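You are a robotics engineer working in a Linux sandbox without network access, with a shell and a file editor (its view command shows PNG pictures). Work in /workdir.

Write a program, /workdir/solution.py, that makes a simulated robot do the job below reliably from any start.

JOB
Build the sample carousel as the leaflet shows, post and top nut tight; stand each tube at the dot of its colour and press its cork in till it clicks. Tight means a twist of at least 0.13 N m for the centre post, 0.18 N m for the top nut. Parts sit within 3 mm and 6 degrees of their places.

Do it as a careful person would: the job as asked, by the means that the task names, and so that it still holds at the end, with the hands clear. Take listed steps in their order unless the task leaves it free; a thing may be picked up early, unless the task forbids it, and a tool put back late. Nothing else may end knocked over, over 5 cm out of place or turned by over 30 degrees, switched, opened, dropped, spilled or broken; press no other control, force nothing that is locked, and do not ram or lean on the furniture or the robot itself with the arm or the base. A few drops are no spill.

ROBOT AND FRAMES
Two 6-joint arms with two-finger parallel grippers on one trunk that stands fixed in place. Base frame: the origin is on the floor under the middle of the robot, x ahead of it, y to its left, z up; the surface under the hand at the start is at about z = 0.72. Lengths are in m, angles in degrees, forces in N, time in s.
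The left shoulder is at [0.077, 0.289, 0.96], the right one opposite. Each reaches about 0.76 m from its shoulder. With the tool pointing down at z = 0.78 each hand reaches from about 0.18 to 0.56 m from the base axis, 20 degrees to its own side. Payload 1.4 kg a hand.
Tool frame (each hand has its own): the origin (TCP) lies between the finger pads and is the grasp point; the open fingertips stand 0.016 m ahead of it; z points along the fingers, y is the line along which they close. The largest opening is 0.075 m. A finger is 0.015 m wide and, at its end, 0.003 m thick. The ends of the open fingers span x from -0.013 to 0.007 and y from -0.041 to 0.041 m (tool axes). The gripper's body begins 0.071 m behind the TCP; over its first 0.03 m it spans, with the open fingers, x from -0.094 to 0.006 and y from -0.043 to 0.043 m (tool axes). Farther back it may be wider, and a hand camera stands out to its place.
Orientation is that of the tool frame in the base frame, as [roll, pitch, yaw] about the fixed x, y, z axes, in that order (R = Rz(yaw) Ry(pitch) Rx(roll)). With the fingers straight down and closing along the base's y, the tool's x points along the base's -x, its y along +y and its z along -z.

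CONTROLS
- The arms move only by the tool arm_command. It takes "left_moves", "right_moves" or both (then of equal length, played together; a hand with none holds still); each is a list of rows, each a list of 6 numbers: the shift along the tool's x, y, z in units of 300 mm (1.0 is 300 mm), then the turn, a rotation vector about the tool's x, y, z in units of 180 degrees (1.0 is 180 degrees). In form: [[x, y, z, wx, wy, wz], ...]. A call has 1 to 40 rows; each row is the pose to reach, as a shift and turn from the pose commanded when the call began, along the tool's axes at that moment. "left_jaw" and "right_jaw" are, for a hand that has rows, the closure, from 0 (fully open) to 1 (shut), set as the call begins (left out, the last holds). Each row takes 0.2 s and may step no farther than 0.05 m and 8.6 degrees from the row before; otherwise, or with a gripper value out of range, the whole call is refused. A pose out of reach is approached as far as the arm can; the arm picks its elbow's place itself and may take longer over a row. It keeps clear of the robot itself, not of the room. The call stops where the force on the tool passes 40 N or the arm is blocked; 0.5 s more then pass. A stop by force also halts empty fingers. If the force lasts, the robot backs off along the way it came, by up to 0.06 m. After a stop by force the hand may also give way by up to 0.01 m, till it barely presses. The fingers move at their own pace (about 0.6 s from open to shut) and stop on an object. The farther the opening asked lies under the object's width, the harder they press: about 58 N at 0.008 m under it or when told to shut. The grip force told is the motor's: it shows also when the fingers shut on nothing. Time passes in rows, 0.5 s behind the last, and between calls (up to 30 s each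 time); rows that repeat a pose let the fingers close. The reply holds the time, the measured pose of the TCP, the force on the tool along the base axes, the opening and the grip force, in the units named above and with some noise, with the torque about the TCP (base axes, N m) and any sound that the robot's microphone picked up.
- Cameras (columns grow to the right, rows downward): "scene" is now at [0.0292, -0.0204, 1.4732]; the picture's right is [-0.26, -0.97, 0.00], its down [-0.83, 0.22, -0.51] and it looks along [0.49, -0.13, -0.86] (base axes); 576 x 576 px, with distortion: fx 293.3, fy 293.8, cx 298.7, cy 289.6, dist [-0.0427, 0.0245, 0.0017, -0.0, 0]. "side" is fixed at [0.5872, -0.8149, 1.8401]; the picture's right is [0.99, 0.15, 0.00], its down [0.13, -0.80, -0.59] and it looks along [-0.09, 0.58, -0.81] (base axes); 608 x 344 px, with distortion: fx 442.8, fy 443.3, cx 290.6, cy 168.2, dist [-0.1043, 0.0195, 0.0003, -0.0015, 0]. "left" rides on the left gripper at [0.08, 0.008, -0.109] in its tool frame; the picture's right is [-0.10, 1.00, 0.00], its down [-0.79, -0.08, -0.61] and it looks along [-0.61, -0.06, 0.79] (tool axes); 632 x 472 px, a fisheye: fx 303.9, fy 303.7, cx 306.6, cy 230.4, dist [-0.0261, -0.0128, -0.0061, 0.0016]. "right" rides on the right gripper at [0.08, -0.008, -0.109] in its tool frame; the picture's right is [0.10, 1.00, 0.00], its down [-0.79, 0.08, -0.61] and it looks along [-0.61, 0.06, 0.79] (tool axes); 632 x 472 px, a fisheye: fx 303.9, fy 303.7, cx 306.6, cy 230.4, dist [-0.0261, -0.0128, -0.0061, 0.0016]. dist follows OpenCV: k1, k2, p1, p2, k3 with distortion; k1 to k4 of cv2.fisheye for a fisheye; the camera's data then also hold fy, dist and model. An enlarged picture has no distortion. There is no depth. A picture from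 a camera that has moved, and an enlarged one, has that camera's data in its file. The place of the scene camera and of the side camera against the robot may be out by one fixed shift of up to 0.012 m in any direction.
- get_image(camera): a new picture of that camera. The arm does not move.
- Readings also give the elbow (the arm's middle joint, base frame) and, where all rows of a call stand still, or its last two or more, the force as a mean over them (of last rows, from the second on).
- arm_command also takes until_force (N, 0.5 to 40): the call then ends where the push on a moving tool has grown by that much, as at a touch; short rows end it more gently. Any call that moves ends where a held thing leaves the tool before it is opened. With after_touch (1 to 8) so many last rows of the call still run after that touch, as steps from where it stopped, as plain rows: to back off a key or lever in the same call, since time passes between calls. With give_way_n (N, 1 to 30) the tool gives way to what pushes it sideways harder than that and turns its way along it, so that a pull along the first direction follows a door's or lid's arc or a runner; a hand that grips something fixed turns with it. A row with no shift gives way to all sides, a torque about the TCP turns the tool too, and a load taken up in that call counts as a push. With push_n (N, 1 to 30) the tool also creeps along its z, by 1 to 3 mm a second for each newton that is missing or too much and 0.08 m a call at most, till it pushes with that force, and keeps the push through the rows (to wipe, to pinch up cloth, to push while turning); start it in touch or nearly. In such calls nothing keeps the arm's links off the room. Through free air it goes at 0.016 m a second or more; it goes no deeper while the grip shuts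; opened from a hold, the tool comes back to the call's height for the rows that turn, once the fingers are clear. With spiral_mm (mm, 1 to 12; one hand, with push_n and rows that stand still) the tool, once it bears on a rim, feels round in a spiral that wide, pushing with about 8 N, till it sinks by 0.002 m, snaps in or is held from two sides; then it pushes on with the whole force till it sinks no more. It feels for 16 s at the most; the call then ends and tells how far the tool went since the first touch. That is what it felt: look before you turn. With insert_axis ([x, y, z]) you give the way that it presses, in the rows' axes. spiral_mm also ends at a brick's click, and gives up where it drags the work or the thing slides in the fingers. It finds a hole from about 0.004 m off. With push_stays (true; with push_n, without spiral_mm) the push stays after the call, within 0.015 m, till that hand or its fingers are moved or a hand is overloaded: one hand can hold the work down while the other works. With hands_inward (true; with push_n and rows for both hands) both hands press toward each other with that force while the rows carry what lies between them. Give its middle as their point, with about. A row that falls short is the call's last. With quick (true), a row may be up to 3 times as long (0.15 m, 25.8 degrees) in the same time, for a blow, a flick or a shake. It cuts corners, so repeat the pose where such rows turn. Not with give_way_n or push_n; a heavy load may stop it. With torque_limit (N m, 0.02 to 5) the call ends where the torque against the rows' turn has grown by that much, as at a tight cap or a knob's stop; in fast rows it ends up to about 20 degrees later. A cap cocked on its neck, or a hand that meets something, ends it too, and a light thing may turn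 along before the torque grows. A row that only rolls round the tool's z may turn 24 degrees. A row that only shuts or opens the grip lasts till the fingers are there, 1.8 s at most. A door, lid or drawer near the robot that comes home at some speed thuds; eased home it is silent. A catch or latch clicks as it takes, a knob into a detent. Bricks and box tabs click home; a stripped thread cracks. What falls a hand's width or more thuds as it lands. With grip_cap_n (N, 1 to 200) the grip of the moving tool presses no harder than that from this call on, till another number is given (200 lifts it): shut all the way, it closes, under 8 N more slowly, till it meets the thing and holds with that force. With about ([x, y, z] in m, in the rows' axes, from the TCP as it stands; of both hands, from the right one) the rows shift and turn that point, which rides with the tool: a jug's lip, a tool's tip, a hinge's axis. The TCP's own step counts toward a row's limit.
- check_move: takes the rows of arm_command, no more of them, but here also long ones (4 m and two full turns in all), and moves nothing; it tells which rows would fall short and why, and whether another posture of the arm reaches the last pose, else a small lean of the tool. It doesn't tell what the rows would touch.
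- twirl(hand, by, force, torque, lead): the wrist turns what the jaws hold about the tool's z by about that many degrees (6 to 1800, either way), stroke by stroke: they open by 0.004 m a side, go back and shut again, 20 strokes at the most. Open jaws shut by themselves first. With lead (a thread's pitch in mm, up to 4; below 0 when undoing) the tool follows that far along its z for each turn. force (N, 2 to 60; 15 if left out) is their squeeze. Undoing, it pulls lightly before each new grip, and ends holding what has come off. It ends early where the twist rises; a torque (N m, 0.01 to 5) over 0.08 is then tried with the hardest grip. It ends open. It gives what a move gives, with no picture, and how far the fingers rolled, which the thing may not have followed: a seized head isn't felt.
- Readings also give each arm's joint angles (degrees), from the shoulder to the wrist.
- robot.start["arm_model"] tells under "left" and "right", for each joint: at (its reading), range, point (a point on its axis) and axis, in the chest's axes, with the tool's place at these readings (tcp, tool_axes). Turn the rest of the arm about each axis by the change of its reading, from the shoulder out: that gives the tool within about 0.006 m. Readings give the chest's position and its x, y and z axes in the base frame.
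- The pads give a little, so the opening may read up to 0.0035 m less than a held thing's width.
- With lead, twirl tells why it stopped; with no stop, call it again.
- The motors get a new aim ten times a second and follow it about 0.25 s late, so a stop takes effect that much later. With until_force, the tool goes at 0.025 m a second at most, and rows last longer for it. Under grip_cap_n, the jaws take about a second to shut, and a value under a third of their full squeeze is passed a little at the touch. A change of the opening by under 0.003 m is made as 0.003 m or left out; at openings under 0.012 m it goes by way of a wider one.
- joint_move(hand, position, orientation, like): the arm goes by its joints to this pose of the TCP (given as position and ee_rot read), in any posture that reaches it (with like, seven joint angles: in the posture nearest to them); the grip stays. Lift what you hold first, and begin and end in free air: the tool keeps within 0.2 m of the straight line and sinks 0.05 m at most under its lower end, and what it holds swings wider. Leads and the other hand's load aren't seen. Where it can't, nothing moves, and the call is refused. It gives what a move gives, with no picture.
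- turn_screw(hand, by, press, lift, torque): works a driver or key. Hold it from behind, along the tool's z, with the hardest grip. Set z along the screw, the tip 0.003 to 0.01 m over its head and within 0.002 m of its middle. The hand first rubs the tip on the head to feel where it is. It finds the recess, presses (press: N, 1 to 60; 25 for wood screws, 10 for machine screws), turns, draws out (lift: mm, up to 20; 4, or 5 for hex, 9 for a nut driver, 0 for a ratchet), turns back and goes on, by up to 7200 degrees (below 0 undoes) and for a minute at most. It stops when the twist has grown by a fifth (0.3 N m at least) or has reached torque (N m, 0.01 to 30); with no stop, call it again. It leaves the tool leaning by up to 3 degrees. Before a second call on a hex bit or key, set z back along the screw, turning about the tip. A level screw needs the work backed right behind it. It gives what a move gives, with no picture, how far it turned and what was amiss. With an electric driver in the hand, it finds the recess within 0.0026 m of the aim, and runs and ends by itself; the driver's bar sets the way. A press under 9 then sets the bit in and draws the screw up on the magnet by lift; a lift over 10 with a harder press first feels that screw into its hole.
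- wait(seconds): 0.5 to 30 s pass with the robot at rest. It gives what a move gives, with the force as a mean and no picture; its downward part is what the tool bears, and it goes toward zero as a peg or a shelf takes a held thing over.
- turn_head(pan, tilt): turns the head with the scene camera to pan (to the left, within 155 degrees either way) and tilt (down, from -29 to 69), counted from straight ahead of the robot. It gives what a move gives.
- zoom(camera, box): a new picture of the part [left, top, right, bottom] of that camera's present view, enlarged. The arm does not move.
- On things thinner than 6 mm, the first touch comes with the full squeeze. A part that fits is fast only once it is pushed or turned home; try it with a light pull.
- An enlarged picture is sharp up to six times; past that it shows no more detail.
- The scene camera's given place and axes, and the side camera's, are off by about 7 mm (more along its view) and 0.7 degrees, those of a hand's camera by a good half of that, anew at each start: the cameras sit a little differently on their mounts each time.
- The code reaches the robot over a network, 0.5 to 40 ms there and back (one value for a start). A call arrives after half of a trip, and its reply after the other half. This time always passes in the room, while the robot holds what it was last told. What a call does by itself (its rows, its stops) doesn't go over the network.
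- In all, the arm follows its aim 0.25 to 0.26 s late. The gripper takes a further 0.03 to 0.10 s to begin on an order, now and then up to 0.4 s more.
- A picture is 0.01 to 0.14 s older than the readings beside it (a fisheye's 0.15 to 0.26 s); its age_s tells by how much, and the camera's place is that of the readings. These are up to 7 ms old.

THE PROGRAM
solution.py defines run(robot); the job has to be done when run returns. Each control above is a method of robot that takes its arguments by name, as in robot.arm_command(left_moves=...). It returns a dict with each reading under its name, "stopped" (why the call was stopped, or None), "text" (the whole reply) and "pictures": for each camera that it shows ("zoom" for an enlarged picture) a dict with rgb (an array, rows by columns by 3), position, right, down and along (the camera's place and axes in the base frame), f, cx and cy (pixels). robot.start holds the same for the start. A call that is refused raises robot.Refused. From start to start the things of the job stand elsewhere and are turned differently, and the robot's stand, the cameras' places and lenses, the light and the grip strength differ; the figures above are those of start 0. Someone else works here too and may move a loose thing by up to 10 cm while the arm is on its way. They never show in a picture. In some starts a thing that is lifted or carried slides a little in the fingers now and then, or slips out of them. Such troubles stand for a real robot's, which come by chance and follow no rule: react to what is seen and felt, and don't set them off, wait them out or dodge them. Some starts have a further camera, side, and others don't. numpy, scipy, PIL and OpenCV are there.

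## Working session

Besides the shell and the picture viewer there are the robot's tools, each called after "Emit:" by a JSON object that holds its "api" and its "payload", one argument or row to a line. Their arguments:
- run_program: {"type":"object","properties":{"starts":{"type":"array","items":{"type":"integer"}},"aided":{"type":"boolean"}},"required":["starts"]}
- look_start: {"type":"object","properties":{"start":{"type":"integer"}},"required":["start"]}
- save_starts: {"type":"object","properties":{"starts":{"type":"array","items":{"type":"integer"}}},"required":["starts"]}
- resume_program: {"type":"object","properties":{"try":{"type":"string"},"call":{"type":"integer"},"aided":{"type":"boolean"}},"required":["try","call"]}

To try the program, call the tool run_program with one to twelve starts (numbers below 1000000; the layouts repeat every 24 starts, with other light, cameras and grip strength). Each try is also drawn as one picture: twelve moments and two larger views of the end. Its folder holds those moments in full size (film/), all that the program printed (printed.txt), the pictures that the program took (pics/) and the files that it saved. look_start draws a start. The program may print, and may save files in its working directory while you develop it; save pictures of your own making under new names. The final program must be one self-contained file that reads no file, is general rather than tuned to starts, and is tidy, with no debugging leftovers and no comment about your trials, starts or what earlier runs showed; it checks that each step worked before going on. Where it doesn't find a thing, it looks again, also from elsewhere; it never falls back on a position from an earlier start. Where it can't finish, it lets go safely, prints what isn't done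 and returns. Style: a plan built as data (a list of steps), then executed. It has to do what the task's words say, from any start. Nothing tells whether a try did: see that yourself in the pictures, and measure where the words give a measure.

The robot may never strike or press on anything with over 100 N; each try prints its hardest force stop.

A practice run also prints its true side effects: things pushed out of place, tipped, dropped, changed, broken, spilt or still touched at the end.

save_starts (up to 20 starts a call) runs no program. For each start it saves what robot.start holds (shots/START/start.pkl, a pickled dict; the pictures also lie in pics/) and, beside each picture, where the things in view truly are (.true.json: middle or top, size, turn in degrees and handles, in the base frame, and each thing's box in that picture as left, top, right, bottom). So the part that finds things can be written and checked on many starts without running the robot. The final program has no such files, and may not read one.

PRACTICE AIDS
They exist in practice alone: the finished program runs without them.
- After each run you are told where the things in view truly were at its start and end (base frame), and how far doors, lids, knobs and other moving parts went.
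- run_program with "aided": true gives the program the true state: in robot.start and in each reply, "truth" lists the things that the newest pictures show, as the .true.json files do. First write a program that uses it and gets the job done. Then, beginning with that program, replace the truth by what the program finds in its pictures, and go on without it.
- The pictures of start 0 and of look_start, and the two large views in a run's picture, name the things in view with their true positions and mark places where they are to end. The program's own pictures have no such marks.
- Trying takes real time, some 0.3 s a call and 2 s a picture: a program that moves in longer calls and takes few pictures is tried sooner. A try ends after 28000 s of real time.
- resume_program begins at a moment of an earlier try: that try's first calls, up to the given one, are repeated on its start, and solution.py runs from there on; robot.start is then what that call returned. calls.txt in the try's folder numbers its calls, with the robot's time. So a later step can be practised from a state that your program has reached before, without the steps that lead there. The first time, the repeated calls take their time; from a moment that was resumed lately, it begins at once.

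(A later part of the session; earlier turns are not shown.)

```bash
cd /workdir; cat src/25_shapes.py src/30_calibration.py
```

```text
# ---------------------------------------------------------------------------
# The parts, and fitting their outlines to pictures
# ---------------------------------------------------------------------------

TABLE = 0.72
BASE_TOP, DOT_CIRCLE, POCKET_CIRCLE = 0.02, 0.079, 0.052
HUES = {"green": 125, "yellow": 48, "red": 0, "purple": 275, "orange": 25, "blue": 220, "pink": 335}
COLOURS = list(HUES)


@dataclass(frozen=True)
class Shape:
    """A turned part: (radius, height) along its outside from the foot up, and flat rings (x, y, z, radius)."""

    profile: tuple
    rings: tuple = ()
    clear_above: float = 1.0
    holes: tuple = ()

    @property
    def height(self):
        return self.profile[-1][1]

    @property
    def radius(self):
        return max(r for r, _ in self.profile)

    def drums(self):
        """(radius, foot, top) of the cylinders that lie within the part."""
        return [(min(r0, r1), z0, z1) for (r0, z0), (r1, z1) in zip(self.profile, self.profile[1:]) if z1 > z0]

    def hull(self, pose, margin=0.0):
        r = self.radius + margin
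        return carry(pose, np.r_[ring(r, -margin, 12), ring(r, self.height + margin, 12)])

    def outline(self, eye, spacing=0.002):
        """Points on the edges as seen from eye, and the directions of these edges."""
        points, directions = [], []
        for x, y, z, r in [(0, 0, z, r) for r, z in self.profile] + list(self.rings + self.holes):
            circle = ring(1.0, 0, int(np.clip(2 * np.pi * r / spacing, 12, 60)))
            points.append(r * circle + [x, y, z])
            directions.append(np.cross(UP, circle))
        for (r0, z0), (r1, z1) in zip(self.profile, self.profile[1:]):
            if z1 - z0 < 2 * spacing:
                continue
            cosine = (r0 + (r1 - r0) * (eye[2] - z0) / (z1 - z0)) / max(length(eye[:2]), 1e-6)
            steps = np.linspace(0, 1, int((z1 - z0) / spacing) + 2)[1:-1, None]
            for side in (-1, 1) if abs(cosine) < 1 else ():
                out = toward(heading(eye) + side * math.degrees(math.acos(cosine)))
                foot, top = r0 * out + z0 * UP, r1 * out + z1 * UP
                points.append(foot + steps * (top - foot))
                directions.append(np.tile(unit(top - foot), (len(steps), 1)))
        return np.concatenate(points), np.concatenate(directions)

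    def hides(self, pose, points, eye, swell=-0.0002):
        """Which points of the room the part, standing at pose, hides from eye."""
        start = carry(inverse(pose), points)
        way = carry(inverse(pose), eye) - start
        way[np.abs(way[:, 2]) < 1e-9, 2] = 1e-9
        nearest = -(start[:, :2] * way[:, :2]).sum(1) / ((way[:, :2] ** 2).sum(1) + 1e-12)
        hidden = np.zeros(len(start), bool)
        for radius, foot, top in self.drums():
            levels = np.array([[foot + 1e-5], [min(top, self.clear_above) - 1e-5]])
            ends = np.sort((levels - start[:, 2]) / way[:, 2], axis=0).clip(0, 1)
            closest = start[:, :2] + nearest.clip(*ends)[:, None] * way[:, :2]
            hits = (ends[1] > ends[0]) & (np.linalg.norm(closest, axis=1) < radius + swell)
            for x, y, _, bore in self.holes:
                hits &= np.linalg.norm(start[:, :2] + ends[..., None] * way[:, :2] - [x, y], axis=2).max(0) > bore - swell
            hidden |= hits
        return hidden


@dataclass
class Stack:
    """Parts that are fixed to each other, as pairs of shape and pose."""

    parts: list

    def outline(self, eye):
        outlines = [(T, *shape.outline(carry(inverse(T), eye))) for shape, T in self.parts]
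        return (np.concatenate([carry(T, points) for T, points, _ in outlines]),
                np.concatenate([directions @ T[:3, :3].T for T, _, directions in outlines]))

    def hides(self, pose, points, eye):
        return np.any([shape.hides(pose @ T, points, eye) for shape, T in self.parts], axis=0)


def seven(circle, z, radius):
    return tuple((*point, radius) for point in ring(circle, z, 7))


def millimetres(*pairs):
    return tuple((radius / 1000, height / 1000) for radius, height in pairs)


BASE = Shape(millimetres((89.7, 0), (89.7, 20)),
             seven(DOT_CIRCLE, BASE_TOP, 0.0085) + seven(POCKET_CIRCLE, BASE_TOP, 0.0132))
POST = Shape(millimetres((10.95, 0), (10.95, 50), (2.9, 50), (2.9, 75.45), (2, 77)))
DISC = Shape(millimetres((71.7, 0), (71.7, 6), (10.4, 6), (10.4, 18)),
             ((0, 0, 0.018, 0.0034),), holes=seven(POCKET_CIRCLE, 0.006, 0.01365))
NUT = Shape(millimetres((10, 0), (10, 12), (15, 17), (15, 30), (12, 34)))
TUBE = Shape(millimetres((12.5, 0), (12.7, 24.8), (12.7, 61.7), (12.5, 95)), ((0, 0, 0.0788, 0.0107),), 0.0788)
CORK = Shape(millimetres((9.2, 0), (10.3, 2.7), (10.3, 12), (15, 12), (15, 24.5), (13.5, 26)))
FINISHED_CAROUSEL = Shape(millimetres((72, 0), (72, 123)))

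FINGER_LENGTH = np.array([-110, -52, -36, -20, -9, 0, 8, 14, 16]) / 1000
FINGER_BACK = np.array([-94, -94, -50, -30.7, -23.4, -17.6, -10.4, -4.9, -3]) / 1000
FINGER_THICKNESS = np.array([26, 26, 17.9, 11.1, 7.1, 5.8, 4.2, 3.2, 2.8]) / 1000
FINGER_FRONT, BODY_FRONT = 0.005, -0.056


@dataclass
class Fingers:
    """The fingers' outline in the tool's frame, as the hand's own camera sees it."""

    opening: float

    def outline(self, eye):
        outer = np.c_[np.full(6, FINGER_FRONT), FINGER_THICKNESS[2:-1], FINGER_LENGTH[2:-1]]
        inner = np.c_[FINGER_BACK[3:-1], np.zeros(5), FINGER_LENGTH[3:-1]]
        tip = np.array([[FINGER_FRONT, 0.0022, 0.015], [FINGER_FRONT, 0.0003, 0.015]])
        lines = [(line + [0, self.opening / 2, 0]) * [1, side, 1] for line in (outer, inner, tip) for side in (-1, 1)]
        pieces = [piece for line in lines for piece in zip(line, line[1:])]
        return (np.concatenate([np.linspace(a, b, 8)[1:-1] for a, b in pieces]),
                np.repeat([unit(b - a) for a, b in pieces], 6, axis=0))

    def hides(self, pose, points, eye):
        return np.zeros(len(points), bool)


def gripper_hides(view, points, margin=0.002):
    """Which points of the room lie behind the fingers or the body of the hand that took the view."""
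    eye = (inverse(view.tool) @ view.camera)[:3, 3]
    rays = unit(carry(inverse(view.tool), points) - eye)
    depths = np.arange(0.07, 0.19, 0.003)
    x, y, z = (eye + rays[:, None] * depths[:, None]).T
    before = depths[:, None] < np.linalg.norm(points - view.camera[:3, 3], axis=1) - margin
    aside = np.abs(y) - view.opening / 2
    finger = (aside > -margin / 2) & (aside < np.interp(z, FINGER_LENGTH, FINGER_THICKNESS) + margin)
    within = (x < FINGER_FRONT + margin) & (x > np.interp(z, FINGER_LENGTH, FINGER_BACK) - margin)
    return (before & within & (z < FINGER_LENGTH[-1] + margin) & (finger | (z < BODY_FRONT))).any(0)


def doubled(normals):
    x, y = normals[..., 0], normals[..., 1]
    return np.stack([x * x - y * y, 2 * x * y], -1)


def seen_outline(shape, pose, view, others=()):
    """The outline points that the view shows: in the part's frame, as pixels, and their normals there."""
    eye = view.camera[:3, 3]
    local, directions = shape.outline(carry(inverse(pose), eye))
    points = carry(pose, local)
    pixels = view.project(points)
    along = view.project(carry(pose, local + 1e-4 * directions)) - pixels
    keep = view.shows(pixels, 4) & ~shape.hides(pose, points, eye)
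    for other in others:
        keep &= ~other.shape.hides(other.pose, points, eye, 0.0008)
    if view.tool is not None:
        keep &= ~gripper_hides(view, points)
    return local[keep], pixels[keep], unit(along[keep, ::-1] * [1, -1])


def pixels_per_metre(view, point):
    return view.focal[0] / length(point - view.camera[:3, 3])


def search(shape, pose, views, radius, others=(), across=UP):
    """The pose, shifted across a direction by up to radius, whose outline meets the most edges; and how well."""
    step = max(0.0008, radius / 20)
    shifts = np.mgrid[-radius:radius + 1e-6:step, -radius:radius + 1e-6:step, 0:1].reshape(3, -1).T
    shifts = shifts @ aligning(UP, unit(across)).T
    total, count = -0.05 * np.linalg.norm(shifts, axis=1) / radius, 0.2
    for view in views:
        local, _, normals = seen_outline(shape, pose, view, others)
        if len(local) >= 15:
            edges = view.edges(max(1, round(0.6 * step * pixels_per_metre(view, pose[:3, 3]))))
            moved = view.project(carry(pose, local) + shifts[:, None])
            total, count = total + (sample(edges, moved) * doubled(normals)).sum(2).mean(1), count + 1
    return shifted(pose, shifts[total.argmax()]), total.max() / count


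def nearest_edges(image, pixels, normals, reach):
    """How far along each normal the best edge within reach lies, and how steep it is."""
    steps = np.arange(-reach - 1.5, reach + 1.6, 0.5)
    profiles = sample(image, pixels[:, None] + steps[:, None] * normals[:, None])
    slopes = np.linalg.norm(profiles[:, 2:] - profiles[:, :-2], axis=2)
    before, at, after = slopes[:, :-2], slopes[:, 1:-1], slopes[:, 2:]
    crests = np.sqrt(at) * (at >= np.maximum(before, after)) * np.exp(-(steps[2:-2] / reach) ** 2)
    best = np.arange(len(pixels)), crests.argmax(1)
    fine = (before[best] - after[best]) / np.minimum(2 * (before[best] - 2 * at[best] + after[best]), -1e-6)
    return steps[2:-2][best[1]] + 0.5 * fine.clip(-1, 1), at[best] * (crests[best] > 0)


def agreement(shape, pose, views, others=()):
    """How much of the outline lies along edges, counted for the direction in which the least of it does."""
    shares = []
    for view in views:
        _, pixels, normals = seen_outline(shape, pose, view, others)
        if len(pixels) >= 15:
            edges = view.edges(max(1, round(0.0003 * pixels_per_metre(view, pose[:3, 3]))))
            along = (sample(edges, pixels) * doubled(normals)).sum(1)
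            weights = (normals @ ring(1.0, 0, 24)[:12, :2].T) ** 4
            shares.append((along @ weights / (weights.sum(0) + 1)).min())
    return float(np.mean(shares)) if shares else 0.0


def fit(shape, pose, views, doubt, others=(), reaches=(0.002, 0.0012, 0.0007, 0.0005), prior=None):
    """Moves the pose until the outline lies on the views' edges; also tells its agreement with them.

    doubt is how far off the prior, or else the pose, may be: three shifts and three turns in the part's axes.
    """
    first = pose if prior is None else prior
    for reach in np.repeat(reaches, 2):
        stiffness = np.diag(1 / np.square(doubt))
        pull = stiffness @ twist_of(inverse(pose) @ first)
        for view in views:
            local, pixels, normals = seen_outline(shape, pose, view, others)
            if len(local) < 15:
                continue
            scale = pixels_per_metre(view, pose[:3, 3])
            image = view.smooth(max(1.0, round(0.00025 * scale, 0)))
            offsets, steepness = nearest_edges(image, pixels, normals, max(reach * scale, 1.5))
            effect = np.stack([((view.project(carry(pose @ nudge(e), local)) - pixels) * normals).sum(1)
                               for e in 1e-5 * np.eye(6)], 1) / 1e-5
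            clear = np.clip(steepness - 1, 0, 2) / 2
            weights = clear / (1 + (2.5 * offsets / (reach * scale)) ** 2) * 30 / len(local) / (0.0002 * scale) ** 2
            stiffness += effect.T @ (effect * weights[:, None])
            pull += effect.T @ (offsets * weights)
        pose = pose @ nudge(np.linalg.solve(stiffness, pull))
    return pose, agreement(shape, pose, views, others)


def sight(shape, guesses, view, radius, doubt, others=()):
    """Pose and agreement of a part that lies within radius of one of the guesses; doubt(pose) is as for fit.

    The first guess is the likeliest, and wins where another agrees only a little better.
    """
    across = view.camera[:3, 3] - guesses[0][:3, 3]
    found = [(*search(shape, guess, [view], radius, others, across), guess) for guess in guesses]
    fits = [fit(shape, pose, [view], doubt(guess), others, prior=guess)
            for pose, _, guess in found[:1] + sorted(found[1:], key=lambda result: -result[1])[:3]]
    best = max(fits, key=lambda result: result[1])
    return best if best[1] > fits[0][1] + 0.04 else fits[0]


# ---------------------------------------------------------------------------
# Calibration: the base's dots show where each hand's camera truly is
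# ---------------------------------------------------------------------------

class Plan:
    """A level grid over the table, onto which pictures are laid."""

    def __init__(self, low, high, cell):
        self.low, self.cell = np.array(low, float), cell
        self.xy = np.moveaxis(np.mgrid[low[0]:high[0]:cell, low[1]:high[1]:cell], 0, -1)

    def points(self, z):
        return np.dstack([self.xy, np.full(self.xy.shape[:2], z)])

    def picture(self, view, z):
        """The view as if all that it shows lay at height z, and the cells that it covers."""
        pixels = view.project(self.points(z)).astype(np.float32)
        return sample(view.smooth(0.6), pixels), view.shows(pixels, 3)

    def place(self, cell, z):
        return np.r_[self.low + np.multiply(cell, self.cell), z]


def dot_candidates(view, z):
    """Places and hues of the coloured spots of about a dot's size."""
    plan = Plan((0.1, -0.5), (0.85, 0.5), 0.0015)
    image, covered = plan.picture(view, z)
    inner, outer = (cv2.GaussianBlur(image, (0, 0), size / plan.cell) for size in (0.004, 0.008))
    contrast = (inner - outer).max(2) / (outer.mean(2) + 20)
    hue, saturation = hue_saturation(inner)
    cells = peaks(contrast * covered * (saturation > 0.15), 7, 0.05)[:150]
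    return np.array([plan.place(cell, z) for cell in cells]).reshape(-1, 3), hue[tuple(cells.T)]


def spot_base(view):
    """A rough pose of the base from its ring of coloured dots, or None."""
    spots, hues = dot_candidates(view, TABLE + BASE_TOP)
    dots = ring(DOT_CIRCLE, BASE_TOP, 7)
    places, pattern = spots[:, 0] + 1j * spots[:, 1], dots[:, 0] + 1j * dots[:, 1]
    off_hue = np.abs(wrap(hues - np.array(list(HUES.values()))[:, None]))
    best_score, best = 3.2, None
    for (k, i), (m, j) in itertools.combinations(np.argwhere(off_hue < 22), 2):
        if (m - k) % 7 not in (2, 3, 4, 5):
            continue
        scale = (places[j] - places[i]) / (pattern[m] - pattern[k])
        if abs(abs(scale) - 1) < 0.15:
            expected = places[i] + scale * (pattern - pattern[k])
            match = 1 - (np.abs(expected[:, None] - places) / 0.014) ** 2 - (off_hue / 35) ** 2
            if match.max(1).clip(0).sum() > best_score:
                best_score, best = match.max(1).clip(0).sum(), match
    if best is None or (best.max(1) > 0).sum() < 5:
        return None
    found = best.max(1) > 0
    rays = carry(inverse(view.camera), spots[best.argmax(1)[found]])
    _, turns, shifts, _ = cv2.solvePnPGeneric(dots[found], rays[:, :2] / rays[:, 2:], np.eye(3), None,
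                                              flags=cv2.SOLVEPNP_IPPE)
    poses = [view.camera @ frame(rotation(turn.ravel()), shift.ravel()) for turn, shift in zip(turns, shifts)]
    return max(poses, key=lambda pose: pose[2, 2])


def sight_base(view):
    """The base's pose in the camera's frame, or None."""
    pose = spot_base(view)
    if pose is None:
        return None
    pose, share = fit(BASE, pose, [view], [0.05] * 3 + [0.3] * 3, reaches=(0.004, 0.003, 0.002, 0.001, 0.0005))
    return inverse(view.camera) @ pose if share > 0.45 else None


class Calibration:
    """Small twists of all links of both arms, estimated together with the base's pose."""

    NOISE = np.repeat([0.0007, math.radians(0.1)], 3)
    LINK_DOUBT = np.r_[np.c_[np.full((6, 3), 0.002), np.radians(0.15 + 1.85 * JOINT_AXES)].ravel(),
                       [0.004] * 3, [math.radians(0.5)] * 3]
    DOUBT = np.r_[LINK_DOUBT, LINK_DOUBT, 0.1, 0.1, 1e-4, 1e-4, 1e-4, 0.5]

    def __init__(self, hands, base):
        self.hands, self.sightings = hands, []
        self.guess = frame(about(UP, heading(base[:3, 0])), [base[0, 3], base[1, 3], TABLE])
        self.state = np.zeros(len(self.DOUBT))
        self.covariance = np.diag(self.DOUBT ** 2)

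    @property
    def base(self):
        return self.guess @ nudge(self.state[-6:])

    def effect(self, hand, read):
        """How the unknowns shift the base as seen from a read pose, in units of the noise; and the camera's pose."""
        links = hand.links(hand.joints(read), hand.flaws)
        first = self.hands.index(hand) * len(self.LINK_DOUBT)
        rows = np.zeros((6, len(self.state)))
        rows[:, first:first + len(self.LINK_DOUBT)] = np.hstack([adjoint(inverse(self.base) @ T) for T in links])
        rows[:, -6:] = -np.eye(6)
        return rows / self.NOISE[:, None], links[-1] @ hand.mount

    def news(self, hand, read):
        """How much a look from a read pose would tell."""
        rows = self.effect(hand, read)[0]
        return np.linalg.slogdet(np.eye(6) + rows @ self.covariance @ rows.T)[1]

    def add(self, hand, read, sighting):
        self.sightings.append((hand, read, sighting))
        for _ in range(4):
            stiffness, pull, misses = np.diag(self.DOUBT ** -2.0), -self.state / self.DOUBT ** 2, []
            for viewer, viewpoint, seen in self.sightings:
                rows, camera = self.effect(viewer, viewpoint)
                miss = twist_of(inverse(camera @ seen) @ self.base) / self.NOISE
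                stiffness += rows.T @ rows
                pull += rows.T @ miss
                misses.append(length(miss))
            self.covariance = np.linalg.inv(stiffness)
            self.state += self.covariance @ pull
            for viewer, twists in zip(self.hands, self.state[:-6].reshape(2, 7, 6)):
                viewer.flaws = np.array([nudge(twist) for twist in twists])
        return misses


def locate_fingers(hand, views):
    """Finds where the camera sits on the hand: in the mean of several views only the fingers stay sharp."""
    mean = copy.copy(hand.lens)
    mean.rgb = (255 * np.mean([np.sqrt(view.rgb / 255) for view in views], axis=0)).astype(np.uint8)
    mean.camera, mean.smoothed, mean.edge_fields = hand.mount, {}, {}
    fingers = Fingers(views[0].opening)
    fits = [fit(fingers, search(fingers, frame(p=z * UP), [mean], 0.014)[0], [mean], [0.004] * 3 + [0.006] * 3)
            for z in (-0.006, 0, 0.006)]
    pose, share = max(fits, key=lambda result: result[1])
    if share < 0.2:
        raise Trouble(f"the {hand.side} camera does not show the fingers")
    hand.eye = inverse(pose) @ hand.mount
```

```bash
cd /workdir; cat src/40_world.py src/45_survey.py
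```

```text
# ---------------------------------------------------------------------------
# What stands where, and ways for the hands that touch none of it
# ---------------------------------------------------------------------------

SHOULDER_PLATE = np.array([[-0.11, -0.45, 0.77], [0.15, 0.45, 0.87]])
OVER_ALL = TABLE + 0.16
GRAZE = 0.004  # heights are known so well that this much room above things is counted in addition


@dataclass(eq=False)
class Thing:
    kind: str
    shape: Shape
    pose: np.ndarray
    placed: bool = False
    examined: bool = False

    @property
    def place(self):
        return self.pose[:3, 3]

    @property
    def upright(self):
        return self.pose[2, 2] > 0.9

    def balls(self, pose):
        """Spheres (x, y, z, radius) that stand for the part when it is carried or lies."""
        radius, height = self.shape.radius, self.shape.height
        if radius > height:
            return np.c_[carry(pose, ring(radius - 0.003, 0.003, 20)), np.full(20, 0.003)]
        heights = np.linspace(radius, max(radius, height - radius), 5)
        return np.c_[carry(pose, heights[:, None] * UP), np.full(5, radius)]

    def posts(self):
        """Upright cylinders (x, y, radius, top) that enclose the part where it is."""
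        if self.upright:
            return [(*self.place[:2], radius, self.place[2] + top) for radius, _, top in self.shape.drums()]
        return [(x, y, radius + 0.001, z + radius) for x, y, z, radius in self.balls(self.pose)]

    def overlaps(self, other):
        mine, theirs = np.array(self.posts()), np.array(other.posts())
        apart = np.linalg.norm(mine[:, None, :2] - theirs[:, :2], axis=2) - mine[:, 2:3] - theirs[:, 2]
        return apart.min() < -0.008


@lru_cache
def gripper_balls(opening):
    """Spheres (x, y, z, radius) in the tool's frame that stand for fingers, body, wrist and camera."""
    balls = [(x, y, -0.085, 0.02) for x in (-0.012, -0.044, -0.076) for y in (-0.028, 0, 0.028)]
    balls += [(x, y, -0.072, 0.016) for x in (-0.012, -0.044, -0.076) for y in (-0.072, -0.05, 0.05, 0.072)]
    balls += [(-0.044, 0, -0.125, 0.038), (0.087, 0, -0.116, 0.02), (0.055, 0, -0.118, 0.01), (0.03, 0, -0.118, 0.01)]
    for z in (0.0145, 0.007, -0.001, -0.011, -0.024, -0.04, -0.06):
        radius = np.interp(z, FINGER_LENGTH, FINGER_THICKNESS) / 2
        for x in np.linspace(FINGER_FRONT - radius, np.interp(z, FINGER_LENGTH, FINGER_BACK) + radius, 4):
            balls += [(x, side * (opening / 2 + radius), z, radius) for side in (-1, 1)]
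    return np.array(balls)


def arm_balls(hand, pose, joints, gripper):
    elbow, wrist, side, roll = (T[:3, 3] for T in hand.links(joints, hand.flaws)[2:6])
    links = np.c_[np.r_[np.linspace(elbow, wrist, 5)[2:], [side, roll]], np.full(5, 0.042)]
    return np.r_[links, np.c_[carry(pose, gripper[:, :3]), gripper[:, 3]]]


def parking(hand):
    return frame(tool_axes(-15 * hand.sign, 0), [0.22, hand.sign * 0.26, 0.98])


def route(hand, A, B):
    """Poses from A to B, swinging round the shoulder, eased at both ends; without A."""
    def coordinates(T):
        bearing = hand.bearing(T[:3, 3])
        R = about(UP, -bearing) @ T[:3, :3] @ tool_axes(0, 0)
        return np.r_[bearing, length((T[:3, 3] - hand.root)[:2]), T[2, 3],
                     Rotation.from_matrix(R).as_euler("ZYX", degrees=True)]

    def between(share):
        bearing, radius, z, *angles = a + share * (b - a)
        R = about(UP, bearing) @ Rotation.from_euler("ZYX", angles, degrees=True).as_matrix() @ tool_axes(0, 0)
        return frame(R, np.r_[(hand.root + radius * toward(bearing))[:2], z])

    if max(gap(A, B)) < 1e-4:
        return []
    a, b = coordinates(A), coordinates(B)
    shares = np.linspace(0, 1, 9)
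    coarse = [between(share) for share in shares]
    swings = np.abs(np.diff([hand.joints(pose) for pose in coarse], axis=0)).max(1).clip(0, 30)
    rows = np.cumsum([0] + [max(*np.divide(gap(P, Q), (0.04, 7.5)), swing / 10, 1e-3)
                            for P, Q, swing in zip(coarse, coarse[1:], swings)])
    pace = np.r_[0.5, np.ones(math.ceil(rows[-1]) - 1), 0.5]
    return [between(share) for share in np.interp(np.cumsum(pace) / pace.sum(), rows / rows[-1], shares)]


def overpasses(start, goal):
    """Corners for ways straight up, across and straight down, ever higher."""
    for height in np.arange(min(start[2, 3], goal[2, 3]), max(start[2, 3], goal[2, 3], 0.96) + 0.03, 0.025):
        yield [shifted(T, max(0.0, height - T[2, 3]) * UP) for T in (start, goal)]


def detours(hand, start, goal):
    """Corners for ways that swerve at random."""
    chance = np.random.default_rng(0)
    for _ in range(200):
        A, B = (shifted(T, chance.uniform([-0.08, -0.08, 0], [0.05, 0.08, 0.15]) * chance.random()) for T in (start, goal))
        across = route(hand, A, B)
        middle = shifted(across[len(across) // 2], chance.uniform([-0.12, -0.1, -0.03], [0.1, 0.1, 0.14]))
        yield [A, turned(middle, about(UP, chance.uniform(-30, 30)), middle[:3, 3]), B]


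class World:
    """The things on the table and the two hands, of which one is parked while the other works."""

    def __init__(self, hands):
        self.hands = hands
        self.parked_balls = {hand: arm_balls(hand, parking(hand), hand.joints(parking(hand)), gripper_balls(FULL_OPENING))
                             for hand in hands}
        self.things = []
        self.may_lie, self.misses = {"post"}, []
        self.clutter, self.bare = np.zeros((0, 4)), np.zeros((0, 2))
        self.floor, self.outermost = OVER_ALL, np.zeros((0, 4))
        self.directions = ring(1.0, 0, 8)[:, :2]
        self.extent = 0.6 * self.directions[:, 0] + 0.28 * np.abs(self.directions[:, 1])

    def resting(self, *ignore):
        held = [hand.load for hand in self.hands]
        return [thing for thing in self.things if thing not in ignore and thing not in held]

    def loose(self, kind):
        return [thing for thing in self.things if thing.kind == kind and not thing.placed]

    def get(self, kind):
        for thing in self.things:
            if thing.kind == kind:
                return thing
        raise Trouble(f"the {kind} is not to be seen")

    def fence(self, table_yaw):
        """Takes the parts' outline, along the table's edges, as the limit beyond which unknown things may stand."""
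        self.outermost = np.r_[self.outermost, [post for thing in self.things for post in thing.posts()]]
        self.directions = (ring(1.0, 0, 8) @ about(UP, table_yaw).T)[:, :2]
        self.extent = (self.outermost[:, :2] @ self.directions.T + self.outermost[:, 2:3]).max(0) + [0, 0.04] * 4
        self.floor = TABLE

    def apart(self, balls, ignore=()):
        """Each sphere's distance from the things on the table."""
        posts = np.array([post for thing in self.resting(*ignore) for post in thing.posts()] + list(self.clutter))
        posts = posts.reshape(-1, 4)
        aside = np.linalg.norm(balls[:, None, :2] - posts[:, :2], axis=2) - posts[:, 2]
        above = balls[:, 2:3] - posts[:, 3] + GRAZE
        distances = np.hypot(aside.clip(0), above.clip(0)) + np.maximum(aside, above).clip(None, 0)
        return distances.min(1, initial=1.0) - balls[:, 3]

    def room(self, balls, ignore=()):
        """Each sphere's distance from the table, the things on it, the fence and the robot's plate."""
        centres, radii = balls[:, :3], balls[:, 3]
        leeway = np.interp(centres[:, 2] - TABLE, [0.02, 0.08, 0.3, 0.34], [0.025, 0.06, 0.06, 0.09])
        shoulders = np.max([self.directions @ hand.root[:2] for hand in self.hands], axis=0)
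        limits = np.maximum(self.extent + leeway[:, None], shoulders + 0.08)
        return np.min([centres[:, 2] - self.floor + GRAZE - radii,
                       (limits - centres[:, :2] @ self.directions.T).min(1) - radii,
                       np.linalg.norm(centres - centres.clip(*SHOULDER_PLATE), axis=1) - 0.005 - radii,
                       self.apart(balls, ignore)], axis=0)

    def clearance(self, hand, poses, opening, ignore=(), with_load=False, postures=None):
        """The least room that the arm has at any of the poses; negative if one is out of reach."""
        gripper, balls = gripper_balls(opening), []
        for pose, joints in zip(poses, postures or map(hand.posture, poses)):
            if hand.slack(joints) < 3:
                return -1.0
            balls.append(arm_balls(hand, pose, joints, gripper))
            if with_load and hand.load:
                balls.append(hand.load.balls(pose @ hand.load_pose))
        balls = np.concatenate(balls)
        others = self.parked_balls[self.other(hand)]
        apart = np.linalg.norm(balls[:, None, :3] - others[:, :3], axis=2) - balls[:, 3:] - others[:, 3]
        return float(min(self.room(balls, ignore).min(), apart.min() - 0.02))

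    def other(self, hand):
        return self.hands[self.hands[0] is hand]

    def way(self, hand, goal, opening):
        """Poses that lead to the goal as directly as is well clear of everything; or None."""
        start = hand.pose
        room = partial(self.clearance, hand, opening=opening, with_load=True)
        needs = [min(0.002, room([T]) - 0.002) for T in (start, goal)]

        def ways(all_corners):
            for corners in all_corners:
                if room(corners) > max(min(needs), -1):
                    up, *legs, down = (route(hand, A, B) for A, B in zip([start] + corners, corners + [goal]))
                    across = sum(legs, [])
                    clear = room(up[-1:] + across or [goal])
                    if clear > max(min(needs), -1) and all(room(leg) > need for leg, need in zip((up, down), needs) if leg):
                        yield clear - 0.0001 * len(up + down), up + across + down or [goal]

        best = best_of(ways(overpasses(start, goal)), 0.014)
        return best_of(itertools.chain([best], ways(detours(hand, start, goal))), 0.006)[1]

    def move(self, hand, goal, opening=None):
        for _ in range(3):
            poses = self.way(hand, goal, hand.opening if opening is None else opening)
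            if poses is None:
                raise Trouble(f"no free way for the {hand.side} hand")
            hand.anchor()
            hand.play([hand.to_read(pose) for pose in poses], opening)
            hand.come_to_rest()
            distance, angle = gap(hand.pose, goal)
            if distance < 0.015 and angle < 4:
                return
        raise Trouble(f"the {hand.side} hand does not get where it should")

    def park(self, hand):
        if gap(hand.pose, parking(hand))[0] > 0.03:
            self.move(hand, parking(hand))

    def travel(self, hand, goal, opening=None):
        self.park(self.other(hand))
        self.move(hand, goal, opening)


def viewpoint(hand, target, axes, distance, off_axis=12.0):
    """The tool's pose from which its camera sees the target at a distance, off_axis degrees from the fingers' way."""
    sight = axes @ about([0, 1, 0], -off_axis) @ UP
    return frame(axes, target - distance * sight - axes @ hand.eye[:3, 3])


# ---------------------------------------------------------------------------
# Finding the loose parts by colour and outline in several views
# ---------------------------------------------------------------------------

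@dataclass(frozen=True)
class Kind:
    """How a part looks. tint: logs of its brightness, red over green and yellow over blue, against the table's."""

    shape: Shape
    tint: tuple
    core: tuple  # radius, foot and top of the region that shows this tint
    count: int = 1
    spread: float = 0.04

    @property
    def middle(self):
        return (self.core[1] + self.core[2]) / 2

    def core_points(self):
        radius, foot, top = self.core
        return np.concatenate([ring(radius, z, 8) for z in np.linspace(foot, top, 3)])

    def likeness(self, tints):
        strength = length(self.tint[1:])
        a, b = unit(self.tint[1:])
        scales = np.array([[1 / 0.5, 0, 0], np.r_[0, a, b] / (self.spread + 0.3 * strength),
                           np.r_[0, -b, a] / (self.spread + 0.08 * strength)], np.float32)
        return np.exp(-0.5 * (((tints - np.float32(self.tint)) @ scales.T) ** 2).sum(-1))


LABELS = {"green": (-0.85, -0.38, 0.29), "yellow": (-0.3, 0.19, 1.05), "red": (-0.85, 0.9, 0.45),
          "purple": (-0.3, 0.33, -0.42), "orange": (-0.5, 0.58, 1.15), "blue": (-0.65, -0.38, -0.72),
          "pink": (-0.05, 0.43, 0.03)}
KINDS = {"disc": Kind(DISC, (0.19, 0.18, 0.34), (0.03, 0.004, 0.006)),
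         **{f"{colour} tube": Kind(TUBE, tint, (0.008, 0.033, 0.055)) for colour, tint in LABELS.items()},
         "post": Kind(POST, (0.0, 0.19, 0.75), (0.007, 0.008, 0.044)),
         "nut": Kind(NUT, (-0.6, 0.27, 0.24), (0.009, 0.016, 0.03)),
         "cork": Kind(CORK, (-0.05, 0.27, 0.45), (0.01, 0.016, 0.024), 7)}
BARE_TABLE = Kind(None, (0, 0.01, 0.02), None, spread=0.1)


def resting_poses(kind, place, step=None):
    """The ways in which a part may stand at a place; with a step in degrees, also those in which it may lie there."""
    foot = np.r_[place[:2], TABLE]
    if kind.shape is DISC:
        return [frame(about(UP, yaw), foot) for yaw in np.arange(0, 360 / 7, 360 / 7 / 12)]
    poses = [frame(p=foot)]
    for yaw in range(0, 360, step) if step else ():
        R = about(UP, yaw) @ about([0, 1, 0], 90)
        poses.append(frame(R, foot + kind.shape.radius * UP - R[:, 2] * kind.middle))
    return poses


def doubt_at_rest(shape, pose):
    """How far a part that rests on the table or in the rack may be from its supposed pose."""
    if pose[2, 2] > 0.9:
        return [0.01, 0.01, 0.002 if shape is TUBE else 0.001, 0.003, 0.003, 0.1 if shape in (BASE, DISC) else 1e-6]
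    return [0.001, 0.01, 0.01, 0.2, 0.003, 1e-6]


class Survey:
    """Wide views of the table from several places."""

    def __init__(self, views, base):
        self.plan = Plan(base[:2, 3] - [0.36, 0.5], base[:2, 3] + [0.45, 0.56], 0.003)
        for view in views:
            self.mask(view)
        cells = self.plan.points(TABLE)
        distance = np.linalg.norm(cells - base[:3, 3], axis=2)
        bare = (distance > 0.105) & (distance < 0.17) & ((cells - base[:3, 3]) @ base[:3, 3] < -0.02)
        for _ in range(2):
            self.views, self.tints = [], []
            for view in views:
                self.add(view, cells[bare][::3])
            bare = (self.likeness(BARE_TABLE, cells) > 0.45) & (distance < 0.4)

    @staticmethod
    def mask(view):
        """Marks the gripper and the dark corners of the lens as blind."""
        pixels = np.moveaxis(np.mgrid[2:view.size[0]:4, 2:view.size[1]:4], 0, -1)
        off_centre = np.linalg.norm(pixels - view.centre, axis=2) > 0.97 * view.focal[0]
        covered = gripper_hides(view, carry(view.camera, view.rays(pixels.reshape(-1, 2))), 0.003)
        view.blind = cv2.resize((off_centre | covered.reshape(off_centre.shape)).T.astype(np.float32), tuple(view.size))

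    def add(self, view, bare_points):
        """Takes in a view, its colours measured against those of the bare table."""
        pixels = view.project(bare_points)
        pixels = pixels[view.shows(pixels, 3)]
        if len(pixels) >= 50:
            logs = np.log(view.smooth(0.8) + 8)
            red, green, blue = np.moveaxis(logs - np.median(sample(logs, pixels), axis=0), 2, 0)
            self.tints.append(np.dstack([(red + green + blue) / 3, red - green, (red + green) / 2 - blue]))
            self.views.append(view)

    def likenesses(self, kind, points):
        """Per view, how much the points look like a kind of part, and whether it shows them."""
        pixels = [view.project(points).astype(np.float32) for view in self.views]
        shown = np.array([view.shows(at, 2) for view, at in zip(self.views, pixels)])
        return np.array([kind.likeness(sample(tints, at)) for tints, at in zip(self.tints, pixels)]) * shown, shown

    def likeness(self, kind, points):
        likenesses, shown = self.likenesses(kind, points)
        return likenesses.sum(0) / (shown.sum(0) + 0.7)

    def candidates(self, kind, height, others):
        """Places at which something at a height over the table has the colour of a kind of part."""
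        likeness = self.likeness(kind, self.plan.points(TABLE + height)).astype(np.float32)
        for x, y, radius, _ in (post for other in others for post in other.posts()):
            likeness[np.linalg.norm(self.plan.xy - [x, y], axis=2) < radius + 0.002] = 0
        inner, outer = (cv2.GaussianBlur(likeness, (0, 0), size * kind.shape.radius / self.plan.cell)
                        for size in (0.5, 1.5))
        cells = peaks(inner - 0.8 * outer, 6, 0.02)[:4 + 2 * kind.count]
        return [self.plan.place(cell, TABLE) for cell in cells]

    def judge(self, kind, poses, others):
        """A mark for a part near one of several poses at one place, and its best pose there."""
        place = poses[0][:3, 3]
        nearest = sorted(self.views, key=lambda view: (not view.shows(view.project(place), 20),
                                                       length(view.camera[:3, 3] - place)))[:4]
        results = [search(kind.shape, pose, nearest, 0.007 if kind.shape.height < 0.05 else 0.009, others)
                   for pose in poses]
        pose = max(results, key=lambda result: result[1])[0]
        pose = fit(kind.shape, pose, nearest, doubt_at_rest(kind.shape, pose), others, (0.003, 0.0015))[0]
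        edges = search(kind.shape, pose, nearest, 0.0008, others)[1]
        pose[2, 3] = max(pose[2, 3], place[2])
        return edges * math.sqrt(self.likeness(kind, carry(pose, kind.core_points())).mean()), pose

    def options(self, name, may_lie, others):
        """Mark and thing for each place at which a kind of part may stand or lie."""
        kind = KINDS[name]
        trials = [resting_poses(kind, place) for place in self.candidates(kind, kind.middle, others)]
        if may_lie and kind.shape is not DISC:
            trials += [resting_poses(kind, place, 12)[1:] for place in self.candidates(kind, kind.shape.radius, others)]
        return [(mark, Thing(name, kind.shape, pose)) for mark, pose in (self.judge(kind, poses, others) for poses in trials)]

    def find(self, wanted, others, may_lie, misses):
        """The wanted parts, so many of each kind, with their marks; the best mark wins each place.

        Places at which a closer look has missed a part count for less.
        """
        options = [(mark * 0.5 ** sum(kind == name and length(place - thing.place) < 0.015 for kind, place in misses), thing)
                   for name in wanted if wanted[name] for mark, thing in self.options(name, name in may_lie, others)]
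        found, taken = [], list(others)
        for mark, thing in sorted(options, key=lambda option: -option[0]):
            if sum(other.kind == thing.kind for other, _ in found) < wanted[thing.kind]:
                if mark > 0.04 and not any(map(thing.overlaps, taken)):
                    found.append((thing, mark))
                    taken.append(thing)
        return found

    def table_yaw(self):
        """The direction across the longest straight edge of the bare table."""
        slopes = np.dstack(np.gradient(self.likeness(BARE_TABLE, self.plan.points(TABLE)))).reshape(-1, 2)

        def sharpness(yaw):
            across = toward(yaw)[:2]
            lines = (self.plan.xy @ across).ravel() / (3 * self.plan.cell)
            return np.square(np.bincount((lines - lines.min()).astype(int), slopes @ across)).sum()

        return max(range(-90, 90), key=sharpness)

    def bare(self, things):
        """Places between the parts at which the table is bare or has only a part on it."""
        bare = self.likeness(BARE_TABLE, self.plan.points(TABLE)) > 0.3
        for x, y, radius, _ in (post for thing in things if thing.shape is not TUBE for post in thing.posts()):
            bare[np.linalg.norm(self.plan.xy - [x, y], axis=2) < radius + 0.015] = True
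        cells = cv2.erode(bare.astype(np.uint8), cv2.getStructuringElement(cv2.MORPH_ELLIPSE, (17, 17)))[::3, ::3] > 0
        places, directions = self.plan.xy[::3, ::3][cells], ring(1.0, 0, 36)[:, :2]
        extent = np.max([directions @ thing.place[:2] for thing in things], axis=0)
        return places[(places @ directions.T < extent).all(1)]

    def clutter(self, things):
        """Upright cylinders (x, y, radius, top) over what else stands between the parts, such as the rack."""
        likenesses, shown = self.likenesses(BARE_TABLE, self.plan.points(TABLE))
        taken = (likenesses.max(0) < 0.1) & (shown.sum(0) >= 2)
        distances = [np.linalg.norm(self.plan.xy - thing.place[:2], axis=2) for thing in things]
        taken &= np.min(distances, axis=0) < 0.14
        for x, y, radius, _ in (post for thing in things if thing.shape is not TUBE for post in thing.posts()):
            taken[np.linalg.norm(self.plan.xy - [x, y], axis=2) < radius + 0.006] = False
        cells = cv2.erode(taken.astype(np.uint8), np.ones((7, 7), np.uint8))[::3, ::3] > 0
        places = self.plan.xy[::3, ::3][cells]
        return np.c_[places, np.full(len(places), 0.014), np.full(len(places), TABLE + 0.032)]
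```

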